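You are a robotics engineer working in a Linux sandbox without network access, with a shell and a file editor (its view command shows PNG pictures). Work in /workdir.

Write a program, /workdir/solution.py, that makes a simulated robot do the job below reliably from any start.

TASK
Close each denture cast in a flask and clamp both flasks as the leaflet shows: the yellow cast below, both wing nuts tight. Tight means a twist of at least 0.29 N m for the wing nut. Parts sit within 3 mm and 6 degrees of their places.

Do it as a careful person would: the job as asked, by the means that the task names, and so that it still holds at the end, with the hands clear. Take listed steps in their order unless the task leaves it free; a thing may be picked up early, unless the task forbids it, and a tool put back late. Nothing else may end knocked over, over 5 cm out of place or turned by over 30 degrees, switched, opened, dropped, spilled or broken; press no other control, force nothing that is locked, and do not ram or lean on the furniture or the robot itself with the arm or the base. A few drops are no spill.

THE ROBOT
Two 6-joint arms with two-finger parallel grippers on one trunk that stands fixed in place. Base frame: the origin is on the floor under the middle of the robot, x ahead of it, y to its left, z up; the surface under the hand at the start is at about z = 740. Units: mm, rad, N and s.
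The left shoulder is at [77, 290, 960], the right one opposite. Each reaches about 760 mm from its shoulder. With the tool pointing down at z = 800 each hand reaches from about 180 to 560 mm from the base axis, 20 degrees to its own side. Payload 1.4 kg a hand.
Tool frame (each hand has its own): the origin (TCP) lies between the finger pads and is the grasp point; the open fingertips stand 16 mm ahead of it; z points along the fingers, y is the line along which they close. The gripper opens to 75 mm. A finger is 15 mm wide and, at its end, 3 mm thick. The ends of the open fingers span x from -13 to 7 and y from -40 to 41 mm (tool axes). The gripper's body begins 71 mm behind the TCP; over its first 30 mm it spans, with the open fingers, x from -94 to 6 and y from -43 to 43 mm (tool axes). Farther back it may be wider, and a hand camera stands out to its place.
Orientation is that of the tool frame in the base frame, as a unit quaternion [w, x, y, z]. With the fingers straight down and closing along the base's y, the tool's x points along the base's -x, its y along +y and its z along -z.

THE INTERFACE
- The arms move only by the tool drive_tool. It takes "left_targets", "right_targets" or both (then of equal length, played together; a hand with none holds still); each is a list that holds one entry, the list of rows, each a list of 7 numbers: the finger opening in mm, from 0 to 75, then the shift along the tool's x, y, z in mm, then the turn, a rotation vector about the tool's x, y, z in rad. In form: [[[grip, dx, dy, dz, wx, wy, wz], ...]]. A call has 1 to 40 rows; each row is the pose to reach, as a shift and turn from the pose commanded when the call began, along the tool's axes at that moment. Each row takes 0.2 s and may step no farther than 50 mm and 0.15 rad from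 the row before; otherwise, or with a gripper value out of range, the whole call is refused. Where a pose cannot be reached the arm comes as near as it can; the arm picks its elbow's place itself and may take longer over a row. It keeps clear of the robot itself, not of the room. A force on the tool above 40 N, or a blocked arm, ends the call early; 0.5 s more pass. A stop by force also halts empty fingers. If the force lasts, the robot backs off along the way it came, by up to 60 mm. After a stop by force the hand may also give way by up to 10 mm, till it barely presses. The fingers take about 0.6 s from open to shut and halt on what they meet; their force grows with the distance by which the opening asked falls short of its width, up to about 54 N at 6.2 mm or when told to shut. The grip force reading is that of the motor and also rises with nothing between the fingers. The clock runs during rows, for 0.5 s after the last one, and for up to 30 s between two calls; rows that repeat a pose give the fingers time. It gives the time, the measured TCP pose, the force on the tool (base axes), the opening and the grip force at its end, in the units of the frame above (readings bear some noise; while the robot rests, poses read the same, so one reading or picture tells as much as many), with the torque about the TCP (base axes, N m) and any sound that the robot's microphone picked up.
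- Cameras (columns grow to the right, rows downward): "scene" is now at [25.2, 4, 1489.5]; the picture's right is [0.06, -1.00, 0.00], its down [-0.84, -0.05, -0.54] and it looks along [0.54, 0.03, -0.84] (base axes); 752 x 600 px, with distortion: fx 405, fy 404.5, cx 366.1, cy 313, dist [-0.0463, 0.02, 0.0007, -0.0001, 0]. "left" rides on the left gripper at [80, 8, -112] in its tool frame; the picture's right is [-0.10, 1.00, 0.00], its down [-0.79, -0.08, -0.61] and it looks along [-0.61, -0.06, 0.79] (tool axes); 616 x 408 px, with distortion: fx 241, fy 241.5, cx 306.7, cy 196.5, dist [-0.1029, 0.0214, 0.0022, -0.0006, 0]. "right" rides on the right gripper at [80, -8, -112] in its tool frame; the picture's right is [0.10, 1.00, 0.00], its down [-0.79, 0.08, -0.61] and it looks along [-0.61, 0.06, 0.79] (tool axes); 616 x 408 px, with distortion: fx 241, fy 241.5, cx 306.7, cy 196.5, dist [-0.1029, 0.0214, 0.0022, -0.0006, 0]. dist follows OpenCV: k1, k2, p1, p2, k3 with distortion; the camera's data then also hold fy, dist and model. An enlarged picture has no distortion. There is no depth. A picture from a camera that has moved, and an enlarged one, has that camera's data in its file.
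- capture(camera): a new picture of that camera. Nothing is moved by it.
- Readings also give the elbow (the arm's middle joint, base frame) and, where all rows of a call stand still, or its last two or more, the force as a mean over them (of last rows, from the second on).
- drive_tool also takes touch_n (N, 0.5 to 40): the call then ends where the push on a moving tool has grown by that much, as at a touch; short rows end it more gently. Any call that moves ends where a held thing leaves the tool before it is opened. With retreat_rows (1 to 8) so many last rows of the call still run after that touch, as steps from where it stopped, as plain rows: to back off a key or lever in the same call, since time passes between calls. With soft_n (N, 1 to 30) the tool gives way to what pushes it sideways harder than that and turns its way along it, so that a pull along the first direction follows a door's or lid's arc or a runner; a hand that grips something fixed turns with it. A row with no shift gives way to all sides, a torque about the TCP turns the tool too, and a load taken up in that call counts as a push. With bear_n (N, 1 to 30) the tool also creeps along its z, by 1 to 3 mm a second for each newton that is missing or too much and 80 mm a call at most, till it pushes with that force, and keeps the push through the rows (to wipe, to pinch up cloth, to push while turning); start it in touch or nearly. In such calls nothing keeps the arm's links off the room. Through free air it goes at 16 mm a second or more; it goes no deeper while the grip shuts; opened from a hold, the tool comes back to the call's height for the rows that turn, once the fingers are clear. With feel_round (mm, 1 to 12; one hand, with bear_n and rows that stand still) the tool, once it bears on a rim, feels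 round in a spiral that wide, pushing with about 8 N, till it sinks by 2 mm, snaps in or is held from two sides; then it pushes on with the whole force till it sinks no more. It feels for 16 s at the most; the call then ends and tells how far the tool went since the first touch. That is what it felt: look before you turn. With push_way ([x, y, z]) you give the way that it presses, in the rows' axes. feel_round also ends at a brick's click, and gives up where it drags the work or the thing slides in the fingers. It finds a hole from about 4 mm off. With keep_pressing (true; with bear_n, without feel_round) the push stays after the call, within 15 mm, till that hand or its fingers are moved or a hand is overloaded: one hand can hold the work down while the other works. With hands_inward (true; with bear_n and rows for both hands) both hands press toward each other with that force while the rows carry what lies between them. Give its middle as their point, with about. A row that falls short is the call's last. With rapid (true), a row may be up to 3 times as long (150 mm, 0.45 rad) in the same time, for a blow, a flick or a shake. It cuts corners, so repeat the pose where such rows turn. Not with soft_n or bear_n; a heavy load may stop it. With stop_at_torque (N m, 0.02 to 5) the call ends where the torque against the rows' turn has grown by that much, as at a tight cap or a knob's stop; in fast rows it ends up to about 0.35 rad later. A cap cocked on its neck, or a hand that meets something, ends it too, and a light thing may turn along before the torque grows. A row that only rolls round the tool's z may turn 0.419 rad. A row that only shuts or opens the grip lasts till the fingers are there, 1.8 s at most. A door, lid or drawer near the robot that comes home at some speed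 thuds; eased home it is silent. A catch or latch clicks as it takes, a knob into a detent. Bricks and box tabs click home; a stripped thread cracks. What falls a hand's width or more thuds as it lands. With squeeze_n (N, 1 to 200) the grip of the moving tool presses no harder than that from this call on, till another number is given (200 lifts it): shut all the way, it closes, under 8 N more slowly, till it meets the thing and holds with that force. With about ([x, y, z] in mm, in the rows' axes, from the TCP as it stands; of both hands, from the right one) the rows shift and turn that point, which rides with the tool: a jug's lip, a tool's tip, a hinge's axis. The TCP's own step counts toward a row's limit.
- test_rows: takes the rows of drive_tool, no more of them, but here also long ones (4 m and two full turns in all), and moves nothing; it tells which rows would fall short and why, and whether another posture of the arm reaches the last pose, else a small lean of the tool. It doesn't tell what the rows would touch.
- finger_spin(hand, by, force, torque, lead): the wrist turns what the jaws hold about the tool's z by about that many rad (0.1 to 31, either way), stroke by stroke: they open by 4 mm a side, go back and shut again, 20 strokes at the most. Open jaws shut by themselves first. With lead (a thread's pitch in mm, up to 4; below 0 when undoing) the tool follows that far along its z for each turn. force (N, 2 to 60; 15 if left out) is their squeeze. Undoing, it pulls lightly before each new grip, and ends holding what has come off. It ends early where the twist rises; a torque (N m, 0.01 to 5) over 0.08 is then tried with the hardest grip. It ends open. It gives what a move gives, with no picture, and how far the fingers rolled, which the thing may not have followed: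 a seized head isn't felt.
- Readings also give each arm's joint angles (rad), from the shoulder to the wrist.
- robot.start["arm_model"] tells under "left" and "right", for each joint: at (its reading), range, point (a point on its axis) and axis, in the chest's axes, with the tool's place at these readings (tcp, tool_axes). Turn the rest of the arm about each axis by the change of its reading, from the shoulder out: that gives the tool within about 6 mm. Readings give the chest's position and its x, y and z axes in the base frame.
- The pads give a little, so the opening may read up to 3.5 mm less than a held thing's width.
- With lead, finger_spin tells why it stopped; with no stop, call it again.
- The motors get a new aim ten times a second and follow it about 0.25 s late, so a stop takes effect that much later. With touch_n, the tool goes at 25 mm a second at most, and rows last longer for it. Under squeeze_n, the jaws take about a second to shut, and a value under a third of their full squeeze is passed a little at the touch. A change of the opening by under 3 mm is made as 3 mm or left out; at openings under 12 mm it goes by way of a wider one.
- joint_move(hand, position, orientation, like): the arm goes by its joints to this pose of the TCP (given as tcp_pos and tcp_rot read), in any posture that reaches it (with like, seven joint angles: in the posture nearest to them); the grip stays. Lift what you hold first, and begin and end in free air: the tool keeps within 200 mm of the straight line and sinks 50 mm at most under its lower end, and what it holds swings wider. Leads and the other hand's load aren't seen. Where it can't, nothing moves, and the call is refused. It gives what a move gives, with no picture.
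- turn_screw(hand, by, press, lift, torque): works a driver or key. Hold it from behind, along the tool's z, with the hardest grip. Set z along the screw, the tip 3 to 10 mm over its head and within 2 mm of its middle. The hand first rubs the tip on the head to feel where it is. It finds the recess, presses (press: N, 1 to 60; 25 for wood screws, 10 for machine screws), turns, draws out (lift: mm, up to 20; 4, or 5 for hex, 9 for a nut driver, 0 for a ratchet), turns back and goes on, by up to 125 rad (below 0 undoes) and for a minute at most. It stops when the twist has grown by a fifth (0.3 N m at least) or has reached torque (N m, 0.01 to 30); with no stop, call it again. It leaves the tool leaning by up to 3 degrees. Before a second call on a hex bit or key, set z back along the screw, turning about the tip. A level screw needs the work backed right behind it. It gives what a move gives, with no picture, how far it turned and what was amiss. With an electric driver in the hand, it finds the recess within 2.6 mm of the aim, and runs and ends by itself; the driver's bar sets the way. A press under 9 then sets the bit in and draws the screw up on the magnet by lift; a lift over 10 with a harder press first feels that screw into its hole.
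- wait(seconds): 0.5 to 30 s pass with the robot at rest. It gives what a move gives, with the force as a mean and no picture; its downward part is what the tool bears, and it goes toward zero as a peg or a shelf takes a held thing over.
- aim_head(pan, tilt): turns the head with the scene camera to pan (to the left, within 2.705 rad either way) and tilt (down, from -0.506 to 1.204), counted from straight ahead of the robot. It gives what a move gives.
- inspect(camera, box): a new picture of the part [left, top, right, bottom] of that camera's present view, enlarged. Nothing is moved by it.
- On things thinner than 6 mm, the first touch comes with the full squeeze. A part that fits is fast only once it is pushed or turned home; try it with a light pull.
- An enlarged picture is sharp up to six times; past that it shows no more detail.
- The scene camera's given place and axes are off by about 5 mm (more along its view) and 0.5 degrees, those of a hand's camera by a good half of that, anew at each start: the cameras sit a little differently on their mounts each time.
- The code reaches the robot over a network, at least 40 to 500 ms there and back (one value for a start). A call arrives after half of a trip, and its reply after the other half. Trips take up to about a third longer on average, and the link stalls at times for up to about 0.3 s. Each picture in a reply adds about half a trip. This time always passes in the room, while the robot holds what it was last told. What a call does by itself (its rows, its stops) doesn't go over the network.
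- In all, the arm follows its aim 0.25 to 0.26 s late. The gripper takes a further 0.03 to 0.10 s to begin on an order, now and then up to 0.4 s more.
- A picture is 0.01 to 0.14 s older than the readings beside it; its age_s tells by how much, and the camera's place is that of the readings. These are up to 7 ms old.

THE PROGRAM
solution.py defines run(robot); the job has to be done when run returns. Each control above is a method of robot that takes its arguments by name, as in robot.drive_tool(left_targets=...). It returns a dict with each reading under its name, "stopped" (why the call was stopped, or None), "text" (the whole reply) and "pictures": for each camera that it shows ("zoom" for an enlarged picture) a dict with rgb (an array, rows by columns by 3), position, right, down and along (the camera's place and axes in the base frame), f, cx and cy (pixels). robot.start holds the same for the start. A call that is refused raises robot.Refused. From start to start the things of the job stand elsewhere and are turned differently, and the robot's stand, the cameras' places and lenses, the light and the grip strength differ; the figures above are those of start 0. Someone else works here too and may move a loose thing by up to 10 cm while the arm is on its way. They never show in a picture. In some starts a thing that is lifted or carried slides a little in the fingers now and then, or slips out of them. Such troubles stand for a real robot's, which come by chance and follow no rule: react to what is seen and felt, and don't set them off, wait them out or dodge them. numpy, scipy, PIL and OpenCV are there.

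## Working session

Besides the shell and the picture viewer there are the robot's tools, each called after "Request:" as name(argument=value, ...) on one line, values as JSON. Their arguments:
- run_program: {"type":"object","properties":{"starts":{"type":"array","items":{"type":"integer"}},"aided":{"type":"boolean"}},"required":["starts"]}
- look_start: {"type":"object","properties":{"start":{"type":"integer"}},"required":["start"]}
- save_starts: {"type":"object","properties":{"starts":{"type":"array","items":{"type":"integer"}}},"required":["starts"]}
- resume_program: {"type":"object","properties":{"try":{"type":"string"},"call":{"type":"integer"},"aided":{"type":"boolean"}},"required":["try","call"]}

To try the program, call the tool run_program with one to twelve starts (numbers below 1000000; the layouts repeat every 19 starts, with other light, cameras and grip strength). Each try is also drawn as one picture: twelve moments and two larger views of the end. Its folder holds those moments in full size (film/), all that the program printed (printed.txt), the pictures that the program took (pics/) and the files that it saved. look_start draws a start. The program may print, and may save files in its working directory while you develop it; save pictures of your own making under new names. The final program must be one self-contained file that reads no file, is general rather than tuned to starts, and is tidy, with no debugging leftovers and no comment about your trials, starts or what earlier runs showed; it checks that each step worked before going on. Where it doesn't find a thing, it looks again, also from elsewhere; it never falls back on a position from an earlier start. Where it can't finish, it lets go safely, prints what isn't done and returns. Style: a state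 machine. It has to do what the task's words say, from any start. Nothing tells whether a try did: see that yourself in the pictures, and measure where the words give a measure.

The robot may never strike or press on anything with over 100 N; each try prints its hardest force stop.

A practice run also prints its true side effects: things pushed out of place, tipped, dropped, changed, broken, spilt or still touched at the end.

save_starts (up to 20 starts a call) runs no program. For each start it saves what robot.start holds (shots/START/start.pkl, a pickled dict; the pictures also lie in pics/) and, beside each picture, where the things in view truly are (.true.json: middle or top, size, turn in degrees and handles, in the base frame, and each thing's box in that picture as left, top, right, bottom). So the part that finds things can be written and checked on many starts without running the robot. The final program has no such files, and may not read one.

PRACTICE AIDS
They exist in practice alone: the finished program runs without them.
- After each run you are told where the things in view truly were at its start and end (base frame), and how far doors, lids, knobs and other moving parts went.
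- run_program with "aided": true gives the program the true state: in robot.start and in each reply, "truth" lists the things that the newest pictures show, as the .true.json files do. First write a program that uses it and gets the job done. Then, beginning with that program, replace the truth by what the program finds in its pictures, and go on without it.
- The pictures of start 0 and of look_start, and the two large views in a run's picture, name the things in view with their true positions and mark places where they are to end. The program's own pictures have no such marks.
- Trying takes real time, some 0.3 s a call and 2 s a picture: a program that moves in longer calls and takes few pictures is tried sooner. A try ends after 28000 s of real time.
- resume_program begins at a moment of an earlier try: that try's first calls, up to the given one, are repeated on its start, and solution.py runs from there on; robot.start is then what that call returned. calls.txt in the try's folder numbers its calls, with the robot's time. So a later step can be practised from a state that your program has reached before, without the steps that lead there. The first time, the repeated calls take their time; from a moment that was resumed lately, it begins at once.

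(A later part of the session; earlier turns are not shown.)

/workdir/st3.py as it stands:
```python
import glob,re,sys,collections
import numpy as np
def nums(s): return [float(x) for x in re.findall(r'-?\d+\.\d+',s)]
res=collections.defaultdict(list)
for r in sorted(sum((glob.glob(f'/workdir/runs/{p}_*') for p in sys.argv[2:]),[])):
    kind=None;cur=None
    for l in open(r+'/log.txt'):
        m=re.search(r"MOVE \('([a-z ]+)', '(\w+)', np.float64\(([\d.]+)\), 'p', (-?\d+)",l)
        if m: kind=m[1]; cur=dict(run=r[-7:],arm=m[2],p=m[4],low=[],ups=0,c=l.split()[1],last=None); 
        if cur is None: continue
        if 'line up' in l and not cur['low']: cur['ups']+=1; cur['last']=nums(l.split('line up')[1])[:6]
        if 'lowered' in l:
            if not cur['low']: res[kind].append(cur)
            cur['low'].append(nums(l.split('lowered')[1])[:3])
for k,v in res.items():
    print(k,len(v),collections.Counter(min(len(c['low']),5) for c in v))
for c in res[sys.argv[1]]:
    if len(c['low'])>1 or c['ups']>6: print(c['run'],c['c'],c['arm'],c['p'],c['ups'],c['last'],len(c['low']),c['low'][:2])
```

```bash
cd /workdir; python st3.py "yellow cast" 039 040 041 | tail -n +10; python st3.py "lid" 039 040 041 | tail -n +10; python st3.py yoke 039 040 041 | tail -n +10;python st3.py bottom 039 040 041 | tail -n +10; for r in runs/04[01]_*; do grep -h TROUBLE $r/log.txt | sed 's/.*TROUBLE //' | sed "s/^/${r: -3} /"; done | grep -v "^t94" | sort -k2 | uniq -c | awk '{$1=$1};1' | cut -c1-120
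```

```text
start54 c153 right 0 7 [-0.4, -0.7, -0.9, 0.0, -0.1, -0.1] 2 [[1.6, 0.8, -2.2], [1.7, 0.4, -1.9]]
start55 c122 right 0 8 [1.2, 0.6, 1.2, 0.2, 0.4, -0.2] 1 [[0.8, 0.7, 0.6]]
start60 c221 right 0 5 [0.1, 0.7, -1.5, 0.2, -0.6, -0.0] 12 [[1.8, 0.7, -6.6], [3.5, 0.0, -6.2]]
start60 c406 right 0 5 [-0.2, -0.1, -1.3, 0.8, 0.7, 0.0] 12 [[-2.8, -1.9, -12.0], [-2.1, -3.1, -12.3]]
start60 c573 right 0 3 [0.9, 0.2, 0.3, 0.6, -0.8, -0.2] 12 [[2.7, 0.5, -6.2], [0.8, -0.6, -8.4]]
start62 c159 right 0 3 [0.4, 0.2, -0.3, 0.5, -0.8, 0.3] 2 [[1.7, 0.9, -2.9], [1.2, 0.6, 1.0]]
start66 c70 right 0 2 [0.8, 0.6, -0.5, 0.6, -0.6, -0.0] 2 [[1.8, 1.2, -2.8], [1.4, 1.1, -0.8]]
start70 c164 right 0 8 [0.1, 0.0, 0.3, 0.5, 0.2, 0.0] 1 [[1.4, 1.0, 0.4]]
start83 c77 right 0 6 [0.9, 0.2, -0.2, 0.8, -0.1, -0.2] 4 [[0.9, 1.4, -2.7], [0.9, 1.4, -2.1]]
start85 c65 right -10 3 [0.9, 0.1, -0.3, -0.0, -0.8, -0.2] 2 [[2.3, 0.9, -3.0], [1.4, 0.7, 0.0]]
tart107 c106 right -10 2 [0.1, -0.1, -1.2, 0.2, -0.4, -0.6] 4 [[1.4, 1.3, -3.4], [2.0, 1.1, -2.6]]
start92 c155 right -10 2 [-0.1, -0.2, -1.9, 0.2, -0.6, -0.0] 2 [[1.4, 1.0, -3.1], [1.8, 1.3, 0.7]]
start93 c125 right 0 3 [0.7, 0.4, 0.3, 0.3, -1.9, 0.0] 3 [[1.9, 1.2, -2.5], [1.4, 0.7, -2.6]]
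start54 c245 right 0 7 [-0.1, -0.1, 0.7, -0.1, 1.2, 0.1] 1 [[1.9, 0.8, 0.8]]
start54 c384 right 0 7 [0.6, 0.1, -0.5, 0.2, 1.1, 0.0] 1 [[2.0, 0.3, 0.0]]
start62 c402 right 0 8 [-1.8, -1.0, -2.0, 1.2, -0.3, 0.1] 1 [[1.0, -0.2, -0.2]]
start68 c254 right 0 7 [0.2, -0.1, -2.1, 1.1, -0.9, 0.1] 1 [[1.5, 0.4, -0.4]]
start82 c256 right 0 7 [-0.4, -0.6, 0.6, 0.6, 0.3, -0.4] 1 [[0.5, -0.1, 0.2]]
start84 c337 right 0 8 [2.8, 2.9, 2.8, 1.4, -1.6, -0.1] 2 [[-1.5, -1.9, -5.1], [1.3, 0.7, -1.2]]
start85 c226 right 20 7 [-0.4, -0.7, -0.8, 0.3, -1.3, -0.5] 1 [[1.0, 0.3, -0.3]]
start87 c136 right 0 7 [-0.3, -0.6, 1.6, 0.6, -0.8, -0.5] 1 [[1.2, 1.2, -0.3]]
start88 c338 right 0 7 [0.5, -0.1, 0.4, 1.0, -1.5, -0.1] 1 [[1.2, 0.4, -0.6]]
tart103 c162 right 0 7 [0.6, 0.6, -0.2, 1.4, -1.0, 0.3] 1 [[0.7, 0.8, -1.3]]
start90 c192 right 0 7 [-0.3, -0.4, 1.4, -0.0, -0.1, -0.0] 1 [[1.5, 0.8, 0.4]]
start90 c339 right 0 7 [0.2, -0.3, 1.3, 1.3, -1.1, -0.1] 1 [[1.1, -0.1, -0.8]]
start93 c234 right 0 7 [0.4, 0.3, 1.4, 0.4, 1.2, 0.2] 1 [[2.0, 1.0, 0.0]]
start94 c362 right 0 9 [-0.5, -0.3, 0.4, 1.3, -0.6, 0.3] 4 [[-0.1, -0.8, -5.1], [0.6, 0.4, -5.6]]
start94 c439 right 0 2 [-0.3, -0.5, -0.9, 0.7, -0.9, 0.2] 7 [[0.0, -0.7, -5.6], [0.4, -1.9, -5.3]]
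start94 c531 right 0 5 [0.5, 0.3, 0.5, 0.9, -1.5, 0.0] 10 [[0.3, -0.0, -5.4], [0.2, 0.2, -4.6]]
start94 c669 right 0 4 [0.8, 0.3, -1.2, 0.2, -1.7, 0.0] 8 [[0.4, -0.1, -5.0], [0.3, -1.1, -4.8]]
start94 c798 right 0 3 [0.1, 0.1, -0.3, 0.3, -1.2, -0.0] 9 [[-0.1, -0.3, -5.2], [-0.3, -1.5, -5.1]]
start94 c899 right 0 3 [0.3, 0.0, -0.5, 0.4, -1.0, -0.1] 10 [[-0.1, -0.4, -5.0], [-0.7, 0.1, -5.5]]
start94 c1016 right 0 3 [-0.1, -0.3, -1.4, 0.4, -1.2, -0.2] 6 [[0.1, -0.6, -5.1], [-0.1, -0.0, -5.1]]
start94 c1095 right 0 5 [0.0, -0.3, -1.5, 0.5, 1.7, -0.2] 7 [[0.3, -1.0, -4.8], [0.6, -0.2, -5.0]]
start94 c1192 right 0 8 [0.6, 0.3, 0.2, 0.8, -1.4, -0.0] 10 [[0.6, 0.2, -5.2], [-0.2, -1.0, -5.0]]
start62 c550 right 10 2 [0.5, 0.1, 0.2, 1.1, -1.2, 0.2] 3 [[-1.4, 0.8, -6.5], [-0.7, 0.3, -4.5]]
start68 c406 right 10 8 [0.5, 0.3, 1.6, 1.5, -0.3, 0.1] 1 [[0.1, -1.5, 0.7]]
start70 c544 right 10 3 [0.1, -0.0, -0.4, 0.8, -0.6, 0.2] 2 [[-1.3, 0.7, -5.7], [0.0, 0.5, 1.1]]
start79 c431 right 20 2 [-0.1, -0.0, 0.4, 0.8, -1.4, -0.2] 3 [[-0.8, 1.5, -6.6], [-0.9, -0.3, -18.0]]
start82 c426 right 10 8 [0.8, 0.5, 1.2, 1.8, -0.9, -0.1] 1 [[0.3, -0.0, -0.1]]
start83 c408 right 10 8 [-0.8, -0.9, 2.8, 0.9, -1.0, -0.1] 1 [[-0.6, 1.2, -1.8]]
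start88 c529 right 10 8 [0.8, 0.3, 2.3, 0.7, -0.8, -0.2] 1 [[0.4, -1.4, -1.1]]
tart103 c686 right 10 2 [-0.3, -0.1, -1.1, 1.0, -0.6, 0.1] 3 [[-0.1, -0.5, -3.9], [-1.1, 0.3, -6.4]]
start55 c236 left 0 7 [0.7, -0.8, 0.9, -0.4, 0.0, -0.3] 1 [[0.2, -1.0, -0.9]]
start56 c254 left 0 2 [0.5, -0.2, 1.8, -0.7, -1.2, 0.3] 5 [[-0.6, 0.7, -3.2], [-1.8, 1.2, -6.2]]
tart100 c84 left 0 8 [0.5, -0.5, 0.9, -0.7, -1.1, 0.1] 1 [[1.6, -1.7, -0.4]]
start92 c103 left 0 8 [-0.8, 0.9, 0.9, -0.1, -0.3, -0.5] 1 [[0.4, -0.4, 0.5]]
start94 c110 left 0 8 [0.4, -1.2, 4.5, 0.5, -0.1, -0.1] 1 [[0.3, 0.1, 0.6]]
1 t95 Stopped('stopped in row 12 (left hand): the held thing left the tool; the commanded pose is now the measured one')
1 t81 Stopped('stopped in row 4 (right hand): the held thing left the tool; the commanded pose is now the measured one')
1 t88 Stopped('stopped in row 6 (left hand): the held thing left the tool; the commanded pose is now the measured one')
1 t96 Stopped('stopped in row 6 (right hand): the held thing left the tool; the commanded pose is now the measured one')
1 t81 Stopped('stopped in row 7 (right hand): the held thing left the tool; the commanded pose is now the measured one')
1 t82 Stopped('stopped in row 7 (right hand): the held thing left the tool; the commanded pose is now the measured one')
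1 t93 Stopped('stopped in row 7 (right hand): the held thing left the tool; the commanded pose is now the measured one')
1 t92 Stopped('stopped in row 8 (left hand): the held thing left the tool; the commanded pose is now the measured one')
1 t95 Stopped('stopped in row 8 (left hand): the held thing left the tool; the commanded pose is now the measured one')
1 100 Stopped('stopped in row 8 (right hand): the held thing left the tool; the commanded pose is now the measured one')
1 t89 Stopped('stopped in row 9 (right hand): the held thing left the tool; the commanded pose is now the measured one')
1 t82 Stopped('stopped in row 9 (right hand): the torque grew by the amount asked; the commanded pose is now the measure
11 t80 Trouble('no clear way for the arm')
1 t99 Trouble('the blue cast is not where it was')
1 t96 Trouble('the bottom is not where it was')
1 t79 Trouble('the bottom sits badly')
1 t91 Trouble('the lid has been moved')
8 t88 Trouble('the plate has been moved')
2 t81 Trouble('the plate is not well in the hand')
1 t95 Trouble('the plate is not well in the hand')
1 107 Trouble('the plate is not where it was')
1 t88 Trouble('the plate is not where it was')
2 103 Trouble('the spring does not go on')
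3 t95 Trouble('the spring does not go on')
2 103 Trouble('the spring has been moved')
1 t81 Trouble('the spring has been moved')
1 103 Trouble('the spring is not well in the hand')
1 t83 Trouble('the spring is not well in the hand')
1 103 Trouble('the spring is not where it was')
1 103 Trouble('the spring or its seat does not show')
```

```bash
cd /workdir/dev && ls && cat build.sh && wc -l *.py | tail -30
```

```text
K.pkl
P.json
R.pkl
act.py
arm.py
bak
bak2
bak3
bak4
bak5
bak6
bak7
both.sh
build.sh
cache.pkl
cache.py
ck.py
dbg.py
e1.py
e2.py
e3.py
e4.py
e5.py
e6.py
e7.py
e8.py
ed.py
eyes.py
ffit.py
fit2.py
fitgeo.py
geo.py
job.py
kerr.py
kerr2.py
kin0.py
kin1.py
lay.py
mdl.py
mk.sh
mon.sh
mont.py
o1.txt
o2.txt
par.py
parts.py
parts_old.txt
paths0.pkl
paths10.pkl
paths8.pkl
plan.py
plot.py
room.py
see.py
show.py
t1.py
t10.py
t11.py
t12.py
t13.py
t14.py
t15.py
t16.py
t17.py
t18.py
t19.py
t2.py
t20.py
t21.py
t22.py
t23.py
t24.py
t25.py
t26.py
t27.py
t28.py
t29.py
t3.py
t30.py
t31.py
t32.py
t33.py
t34.py
t35.py
t36.py
t37.py
t38.py
t39.py
t4.py
t40.py
t41.py
t42.py
t43.py
t44.py
t5.py
t6.py
t7.py
t8.py
t9.py
v.py
vis.py
x1.py
x2.py
x3.py
x4.py
#!/bin/bash
# build.sh 'config dict' | final
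cd /workdir/dev
cat geo.py mdl.py parts.py vis.py arm.py room.py see.py eyes.py plan.py act.py job.py | grep -v '^from \(geo\|mdl\|parts\|vis\|arm\|room\|see\|eyes\|plan\|act\|job\) import' > /workdir/solution.py
if [ "$1" = final ]; then python3 - <<'P'
import re
s=''.join(l for l in open('/workdir/solution.py') if '#DBG' not in l)
open('/workdir/solution.py','w').write(re.sub(r'\n{4,}','\n\n\n',s).rstrip()+'\n')
P
else [ -n "$2" ] && cat $2 >> /workdir/solution.py; echo "CONFIG = dict($1)  #DBG" >> /workdir/solution.py; fi
python3 -m py_compile /workdir/solution.py
    55 t29.py
    16 t3.py
     9 t30.py
    14 t31.py
    15 t32.py
     6 t33.py
    14 t34.py
    11 t35.py
    15 t36.py
    24 t37.py
    22 t38.py
    19 t39.py
    16 t4.py
    24 t40.py
    19 t41.py
    24 t42.py
    13 t43.py
     8 t44.py
     8 t5.py
    29 t6.py
    15 t7.py
    20 t8.py
     5 t9.py
    16 v.py
   325 vis.py
    43 x1.py
    27 x2.py
    18 x3.py
     8 x4.py
  4337 total
```

```bash
cd /workdir/dev && ./build.sh final && wc /workdir/solution.py && grep -n 'DBG\|log(\|shot(\|CONFIG\|pickle\|open(' /workdir/solution.py; awk 'length>120' /workdir/solution.py | wc -l; python3 -m pyflakes /workdir/solution.py 2>&1 | head; sed -n 1,420p /workdir/solution.py
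```

```text
  2638  15136 123329 /workdir/solution.py
0
python3.13: No module named pyflakes
"""Packs two denture flasks and clamps them.  Units: mm, rad, N, s."""
import itertools
import math

import cv2
import numpy as np
from scipy import ndimage
from scipy.sparse.csgraph import dijkstra
from scipy.spatial import ConvexHull, cKDTree
from scipy.spatial.transform import Rotation

# ---------------------------------------------------------------- poses

TABLE = 740.0
UP = np.array([0.0, 0.0, 1.0])
rad = math.radians
norm = np.linalg.norm


def rot(vector):
    return cv2.Rodrigues(np.asarray(vector, float))[0]


def rotvec(R):
    skew = np.array([R[2, 1] - R[1, 2], R[0, 2] - R[2, 0], R[1, 0] - R[0, 1]]) / 2
    sine, cosine = norm(skew), (np.trace(R) - 1) / 2
    if sine < 1e-6:
        return skew if cosine > 0 else cv2.Rodrigues(np.ascontiguousarray(R))[0].ravel()
    return skew * math.atan2(sine, cosine) / sine


def rot_x(a):
    c, s = math.cos(a), math.sin(a)
    return np.array([[1, 0, 0], [0, c, -s], [0, s, c]])


def rot_y(a):
    c, s = math.cos(a), math.sin(a)
    return np.array([[c, 0, s], [0, 1, 0], [-s, 0, c]])


def rot_z(a):
    c, s = math.cos(a), math.sin(a)
    return np.array([[c, -s, 0], [s, c, 0], [0, 0, 1]])


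def pose(R=None, p=(0, 0, 0)):
    T = np.eye(4)
    if R is not None:
        T[:3, :3] = R
    T[:3, 3] = p
    return T


def shift(x=0.0, y=0.0, z=0.0):
    return pose(None, (x, y, z))


def flat(x, y, yaw, z=TABLE):
    return pose(rot_z(yaw), (x, y, z))


def inv(T):
    return pose(T[:3, :3].T, -T[:3, :3].T @ T[:3, 3])


def apply(T, points):
    return np.asarray(points, float) @ T[:3, :3].T + T[:3, 3]


def nudged(T, step):
    """T shifted by step[:3] and turned about its own origin by step[3:], along the outer axes."""
    return pose(rot(step[3:]) @ T[:3, :3], T[:3, 3] + step[:3])


def gap(T, start):
    """The step that nudges start onto T."""
    return np.concatenate([T[:3, 3] - start[:3, 3], rotvec(T[:3, :3] @ start[:3, :3].T)])


def yaw_of(T):
    return math.atan2(T[1, 0] - T[0, 1], T[0, 0] + T[1, 1])


def tilt_of(T):
    return math.acos(np.clip(T[2, 2], -1, 1))


def wrap(a, period=2 * math.pi):
    return (a + period / 2) % period - period / 2


def unit(v):
    return v / np.maximum(norm(v, axis=-1, keepdims=True), 1e-9)


# ---------------------------------------------------------------- shapes

BENCH = (205, 205, 205)
BRASS = (184, 158, 95)
PLASTER = (198, 192, 187)
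SLATE = (96, 107, 122)
STEEL = (155, 156, 160)
DULL_STEEL = (92, 92, 95)
RED = (195, 84, 82)
GREEN = (80, 138, 95)
GUM = (205, 102, 116)
TOOTH = (232, 222, 208)
YELLOW = (205, 180, 112)
BLUE = (122, 150, 180)
BLACK = (55, 53, 56)


class Shape:
    """Flat faces with colours, and the edges between them."""

    def __init__(self):
        self.faces, self.colours, self.edges, self.sides, self.creased = [], [], [], [], []

    def loft(self, loops, colours, smooth=(), mute=(), faceted=False):
        """Skins anticlockwise loops that follow a profile outward, up and inward again.

        Smooth loops show only as outlines, mute ones never; faceted shows the seams as well.
        """
        first, n = len(self.faces), len(loops[0])
        bands = len(loops) - 1
        closed = np.allclose(loops[0], loops[-1])
        for k in range(bands):
            low, high = loops[k], loops[k + 1]
            for i in range(n):
                j = (i + 1) % n
                self.faces.append([low[i], low[j], high[j], high[i]])
                self.colours.append(colours[k] if isinstance(colours, list) else colours)
                self._edge(low[j], high[j], first + k * n + i, first + k * n + j, faceted)
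                if (k or closed) and k not in mute:
                    self._edge(low[i], low[j], first + (k - 1) % bands * n + i, first + k * n + i,
                               k not in smooth)
        return self

    def _edge(self, a, b, face, other, creased):
        self.edges.append([a, b])
        self.sides.append([face, other])
        self.creased.append(creased)

    def finish(self, spacing=3.0):
        self.faces, self.colours = np.array(self.faces, float), np.array(self.colours, float)
        self.edges, sides = np.array(self.edges, float), np.array(self.sides)
        self.normals = unit(np.cross(self.faces[:, 2] - self.faces[:, 0], self.faces[:, 3] - self.faces[:, 1]))
        span = self.edges[:, 1] - self.edges[:, 0]
        length = norm(span, axis=1)
        bend = (self.normals[sides[:, 0]] * self.normals[sides[:, 1]]).sum(1)
        repaint = (self.colours[sides[:, 0]] != self.colours[sides[:, 1]]).any(1)
        count = np.where((length > 0.8) & ((bend < 0.999) | repaint), np.ceil(length / spacing), 0).astype(int)
        self.on_edge = np.repeat(np.arange(len(count)), count)
        self.at = np.concatenate([(np.arange(c) + 0.5) / max(c, 1) for c in count])
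        self.points = self.edges[self.on_edge, 0] + self.at[:, None] * span[self.on_edge]
        self.ways = unit(span)[self.on_edge]
        self.weights = (length / np.maximum(count, 1) / spacing)[self.on_edge]
        self.between = sides[self.on_edge]
        self.crease = np.array(self.creased)[self.on_edge]
        corners = self.faces.reshape(-1, 3)
        self.low, self.high = corners.min(0), corners.max(0)
        self.middle = (self.low + self.high) / 2
        self.radius = norm(corners - self.middle, axis=1).max()
        self.hull = Hull(corners)
        self.cloud = thinned(np.vstack([spread_over(face) for face in self.faces]), 4)
        return self


class Hull:
    """The convex hull of some points."""

    def __init__(self, points):
        points = np.array(points, float)
        hull = ConvexHull(points)
        self.corners = points[hull.vertices]
        normals = np.unique(hull.equations[:, :3].round(2), axis=0)
        self.normals = np.vstack([unit(normals[::1 + len(normals) // 40]), np.eye(3), -np.eye(3)])
        self.offsets = (self.corners @ self.normals.T).max(0)

    def distance(self, points, most=60.0):
        """A lower bound of the distance to the nearest of the points; below 0 if that lies inside."""
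        near = points[((points < self.offsets[-6:-3] + most) & (points > -self.offsets[-3:] - most)).all(1)]
        return float((near @ self.normals.T - self.offsets).max(1).min(initial=most))


def spread_over(face):
    a, b, c, d = face
    u = np.linspace(0, 1, 2 + int(max(norm(b - a), norm(c - d)) / 2.5))[:, None, None]
    v = np.linspace(0, 1, 2 + int(max(norm(d - a), norm(c - b)) / 2.5))[:, None]
    return ((1 - v) * (a + u * (b - a)) + v * (d + u * (c - d))).reshape(-1, 3)


def thinned(points, cell):
    return points[np.unique(np.floor(points / cell) @ (1e6, 1e3, 1), return_index=True)[1]]


def level(xy, z):
    return np.column_stack([xy, np.full(len(xy), float(z))])


def hub(loop):
    return np.tile(loop.mean(0), (len(loop), 1))


def circle(radius, z, x=0.0, y=0.0, n=16):
    a = np.arange(n) * 2 * math.pi / n
    return level(np.column_stack([x + radius * np.cos(a), y + radius * np.sin(a)]), z)


def mirrored(half):
    """A polygon from its right half, listed from front to back."""
    half = np.array(half, float)
    return np.vstack([half, half[::-1][half[::-1, 0] > 0] * [-1, 1]])


def outline(corners, z, grow=0.0, rounding=0.0):
    """A convex polygon grown outward, with its corners rounded, as a loop at height z."""
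    corners = np.array(corners, float)
    way = unit(np.roll(corners, -1, 0) - corners)
    after = np.column_stack([way[:, 1], -way[:, 0]])
    before = np.roll(after, 1, 0)
    mitre = (before + after) / (1 + (before * after).sum(1))[:, None]
    if not rounding:
        return level(corners + grow * mitre, z)
    radius = max(rounding + grow, 0.5)
    centre = corners + (grow - radius) * mitre
    arcs = [centre + radius * way for way in (before, unit(before + after), after)]
    return level(np.stack(arcs, 1).reshape(-1, 2), z)


def rectangle(half_x, half_y):
    return [(half_x, -half_y), (half_x, half_y), (-half_x, half_y), (-half_x, -half_y)]


def solid(shape, loops, colour, **options):
    return shape.loft([hub(loops[0])] + loops + [hub(loops[-1])], colour, **options)


def tube(shape, loops, colour, **options):
    return shape.loft(loops + loops[:1], colour, **options)


# Each part stands on z = 0.  The flask's flat back faces +y, and the posts stand on the x axis.

FLASK = mirrored([(15.9, -43.7), (35.8, -30.8), (47.7, 0.1), (47.7, 26.5), (38.1, 40.8)])
CAST = mirrored([(0, -30.5), (20.4, -23.1), (33.4, 12.8), (25.9, 27.8)])
POSTS = (-68.0, 68.0)


def flask(z, grow=0.0):
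    return outline(FLASK, z, grow, 8.7)


def clamp_shape():
    shape = solid(Shape(), [outline(rectangle(85.8, 55.5), z, 0, 11.2) for z in (0, 13.4)], SLATE)
    shape.loft([flask(13.4, 6.2), flask(17.4, 6.2), flask(17.4, 3.6), flask(14.1, 0.9), flask(13.4, 0.9)], SLATE)
    for x in POSTS:
        solid(shape, [circle(4.85, 13.4, x), circle(4.85, 192.3, x), circle(4.1, 192.3, x), circle(4.1, 195.6, x)],
              STEEL, mute=(3,))
    return shape.finish()


def bottom_shape():
    loops = [flask(0), flask(21.8), flask(21.8, -4.1), flask(26.7, -5.8), flask(26.7, -7.1), flask(12.5, -7.1)]
    return solid(Shape(), loops, [BRASS] * 6 + [PLASTER]).finish()


def ring_shape():
    return tube(Shape(), [flask(0), flask(31.8), flask(31.8, -3.75), flask(0, -3.75)], BRASS).finish()


def lid_shape():
    window = np.clip(flask(0)[:, :2], (-29, -16), (29, 16))
    shape = tube(Shape(), [flask(0, -4.6), flask(5.2, -3.9), flask(5.2), flask(10.5), level(window, 10.5),
                           level(window, 5.2)], BRASS)
    return solid(shape, [outline(rectangle(7, 16), z) for z in (5.2, 10.5)], BRASS).finish()


def bar_shape(width, height, rounding, colour):
    shape = solid(Shape(), [outline(rectangle(83, width / 2), z, 0, rounding) for z in (0, height)], colour)
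    for x in POSTS:
        shape.loft([circle(r, height + 0.05, x) for r in (6.7, 5.7, 0)], [colour, tuple(0.35 * np.array(colour))])
    return shape.finish()


def spring_shape():
    loops = [circle(r, z) for r, z in ((8.6, 0), (10.1, 2), (10.1, 28), (8.6, 30), (8.1, 30), (6.6, 28), (6.6, 0))]
    colours = [GREEN] * 4 + [(48, 88, 58), (36, 70, 44), GREEN]
    return tube(Shape(), loops, colours, smooth=(0, 1, 2, 3, 4, 6)).finish(1.5)


def nut_shape(top, smooth):
    """Bright steel: its top is light when seen from the side, and dark where it mirrors the hand."""
    shape = solid(Shape(), [circle(9.9, 0), circle(9.9, 12.25), circle(5.25, 12.25), circle(5.25, 0.5)],
                  [STEEL, STEEL, top, (110, 110, 110), (61, 61, 61)], smooth=smooth)
    x, z = np.array([(9.2, 1.3), (17.1, 5.6), (23.7, 17.2), (22.2, 22.7), (15.6, 22.2), (8.9, 11.5)]).T
    for sign in (1, -1):
        solid(shape, [np.column_stack([sign * x, np.full(6, sign * y), z]) for y in (1.95, -1.95)], [STEEL, top, STEEL],
              smooth=(1, 2))
    return shape.finish(1.5)


def arch(t):
    """A point of the row of teeth, with the ways along and across it."""
    along = unit(np.array([25.3 * math.cos(t), 46.9 * math.sin(t), 0]))
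    return np.array([25.3 * math.sin(t), 24.9 - 46.9 * math.cos(t), 0]), along, np.cross(UP, along)


def cast_shape(colour):
    tiers = [outline(CAST, z, grow, 4) for z, grow in ((0, 0), (10.5, 0), (10.5, -2.8), (7.6, -2.8))]
    shape = solid(Shape(), tiers, colour, smooth=(3, 4))
    section = circle(1, 0, n=10)
    gum = [point + np.outer(6.55 * section[:, 0], across) + np.outer(14.5 + 6.75 * section[:, 1], UP)
           for point, _, across in map(arch, np.linspace(-1.58, 1.58, 15))]
    solid(shape, gum, GUM, smooth=range(2, 15))
    palate = np.array([arch(t)[0][:2] for t in np.linspace(-1.38, 1.38, 7)])
    solid(shape, [level(palate, 7.6), level(palate, 18.2)], GUM)
    teeth = [(0.16, 4.5, 2.4), (0.41, 3.5, 2.4), (0.64, 3.9, 3.2), (0.84, 4.1, 4), (1.03, 4.1, 4),
             (1.22, 4.9, 5), (1.42, 4.9, 5)]
    for t, length, width in teeth:
        z, height = (23, 4.6) if t < 0.7 else (21.3, 3.9)
        for point, along, across in (arch(t), arch(-t)):
            frame = pose(np.column_stack([length * along, width * across, height * UP]), point + z * UP)
            crown = [apply(frame, circle(r, z, n=8)) for r, z in ((0.85, -0.7), (1.04, 0), (0.9, 0.6), (0.5, 1))]
            solid(shape, crown, TOOTH, smooth=range(9))
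    return shape.finish()


def finger_shape(sign):
    """A finger in the tool's frame, its pad on y = 0."""
    sections = [(-62, -90, 4, 24, 16), (-48, -66, 4, 24, 14), (-38, -46.3, 4.1, 18.8, 10.6),
                (-14.1, -28.8, 7.6, 6.3, 5), (13.3, -9.9, 7, 1.7, 2.6), (16, -5, 4.7, 1.8, 1.8)]
    loops = [level(np.array([(back, 0), (front, 0), (front, sign * thick), (back, sign * thin)][::sign]), z)
             for z, back, front, thick, thin in sections]
    return solid(Shape(), loops, BLACK, smooth=range(9)).finish(1.5)


SHAPES = {'clamp': clamp_shape(), 'bottom': bottom_shape(), 'ring': ring_shape(), 'lid': lid_shape(),
          'yellow cast': cast_shape(YELLOW), 'blue cast': cast_shape(BLUE), 'plate': bar_shape(48, 9.7, 10, STEEL),
          'yoke': bar_shape(25.8, 11.6, 8.5, RED), 'spring': spring_shape(), 'nut': nut_shape(DULL_STEEL, (1, 2))}
FROM_AFAR = {**SHAPES, 'nut': nut_shape(STEEL, ())}
FINGERS = {sign: finger_shape(sign) for sign in (1, -1)}


# ---------------------------------------------------------------- fitting shapes to pictures

# Brightness and two colour contrasts, from relative changes of red, green and blue.
CONTRAST = np.array([[0.35, 0.45, 0.2], [1.2, 0.0, -1.2], [-0.9, 1.8, -0.9]]).T


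class Frame:
    """A pose, and the bodies that move with it."""

    def __init__(self, T, riders=()):
        self.T, self.riders = T, list(riders)

    def move(self, T):
        for rider in self.riders:
            rider.move(T @ inv(self.T) @ rider.T)
        self.T = T


class Body(Frame):
    """A shape at a pose, and where it has been set down before."""

    def __init__(self, kind, T, shape=None):
        super().__init__(T)
        self.kind, self.shape = kind, shape or SHAPES[kind]
        self.places = []

    @property
    def middle(self):
        return apply(self.T, self.shape.middle)

    @property
    def cloud(self):
        return apply(self.T, self.shape.cloud)


def stated_pose(picture):
    u, _, v = np.linalg.svd(np.column_stack([picture['right'], picture['down'], picture['along']]))
    return pose(u @ v, picture['position'])


class View:
    """A picture free of distortion, from a camera frame with x right, y down and z along."""

    def __init__(self, picture, camera=None):
        self.f, self.centre = picture['f'], np.array([picture['cx'], picture['cy']])
        rgb = picture['rgb']
        if picture.get('dist') is not None:
            lens = np.array([[self.f, 0, self.centre[0]], [0, picture['fy'], self.centre[1]], [0, 0, 1]])
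            ideal = lens.copy()
            ideal[1, 1] = self.f
            rgb = cv2.undistort(rgb, lens, np.asarray(picture['dist']), None, ideal)
        self.rgb = cv2.GaussianBlur(rgb.astype(np.float32), (0, 0), 0.7)
        self.size = np.array(rgb.shape[1::-1])
        self.camera = camera or Frame(stated_pose(picture))
        self.bench, self.pyramid = np.array(BENCH), {}

    @property
    def T(self):
        return self.camera.T

    def gradients(self, scale):
        """The contrasts across columns and across rows, in the picture shrunk by that scale."""
        if scale not in self.pyramid:
            small = cv2.resize(self.rgb, None, fx=1 / scale, fy=1 / scale, interpolation=cv2.INTER_AREA)
            small = np.pad(cv2.GaussianBlur(small, (0, 0), 0.6), ((1, 1), (1, 1), (0, 0)), 'edge')
            self.pyramid[scale] = np.stack([contrast(small[1:-1, 2:], small[1:-1, :-2]),
                                            contrast(small[2:, 1:-1], small[:-2, 1:-1])], 2).astype(np.float32)
        return self.pyramid[scale]

    def pixels(self, local):
        return self.centre + self.f * local[..., :2] / np.maximum(local[..., 2:], 1.0)

    def project(self, points):
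        return self.pixels(apply(inv(self.T), points))
```

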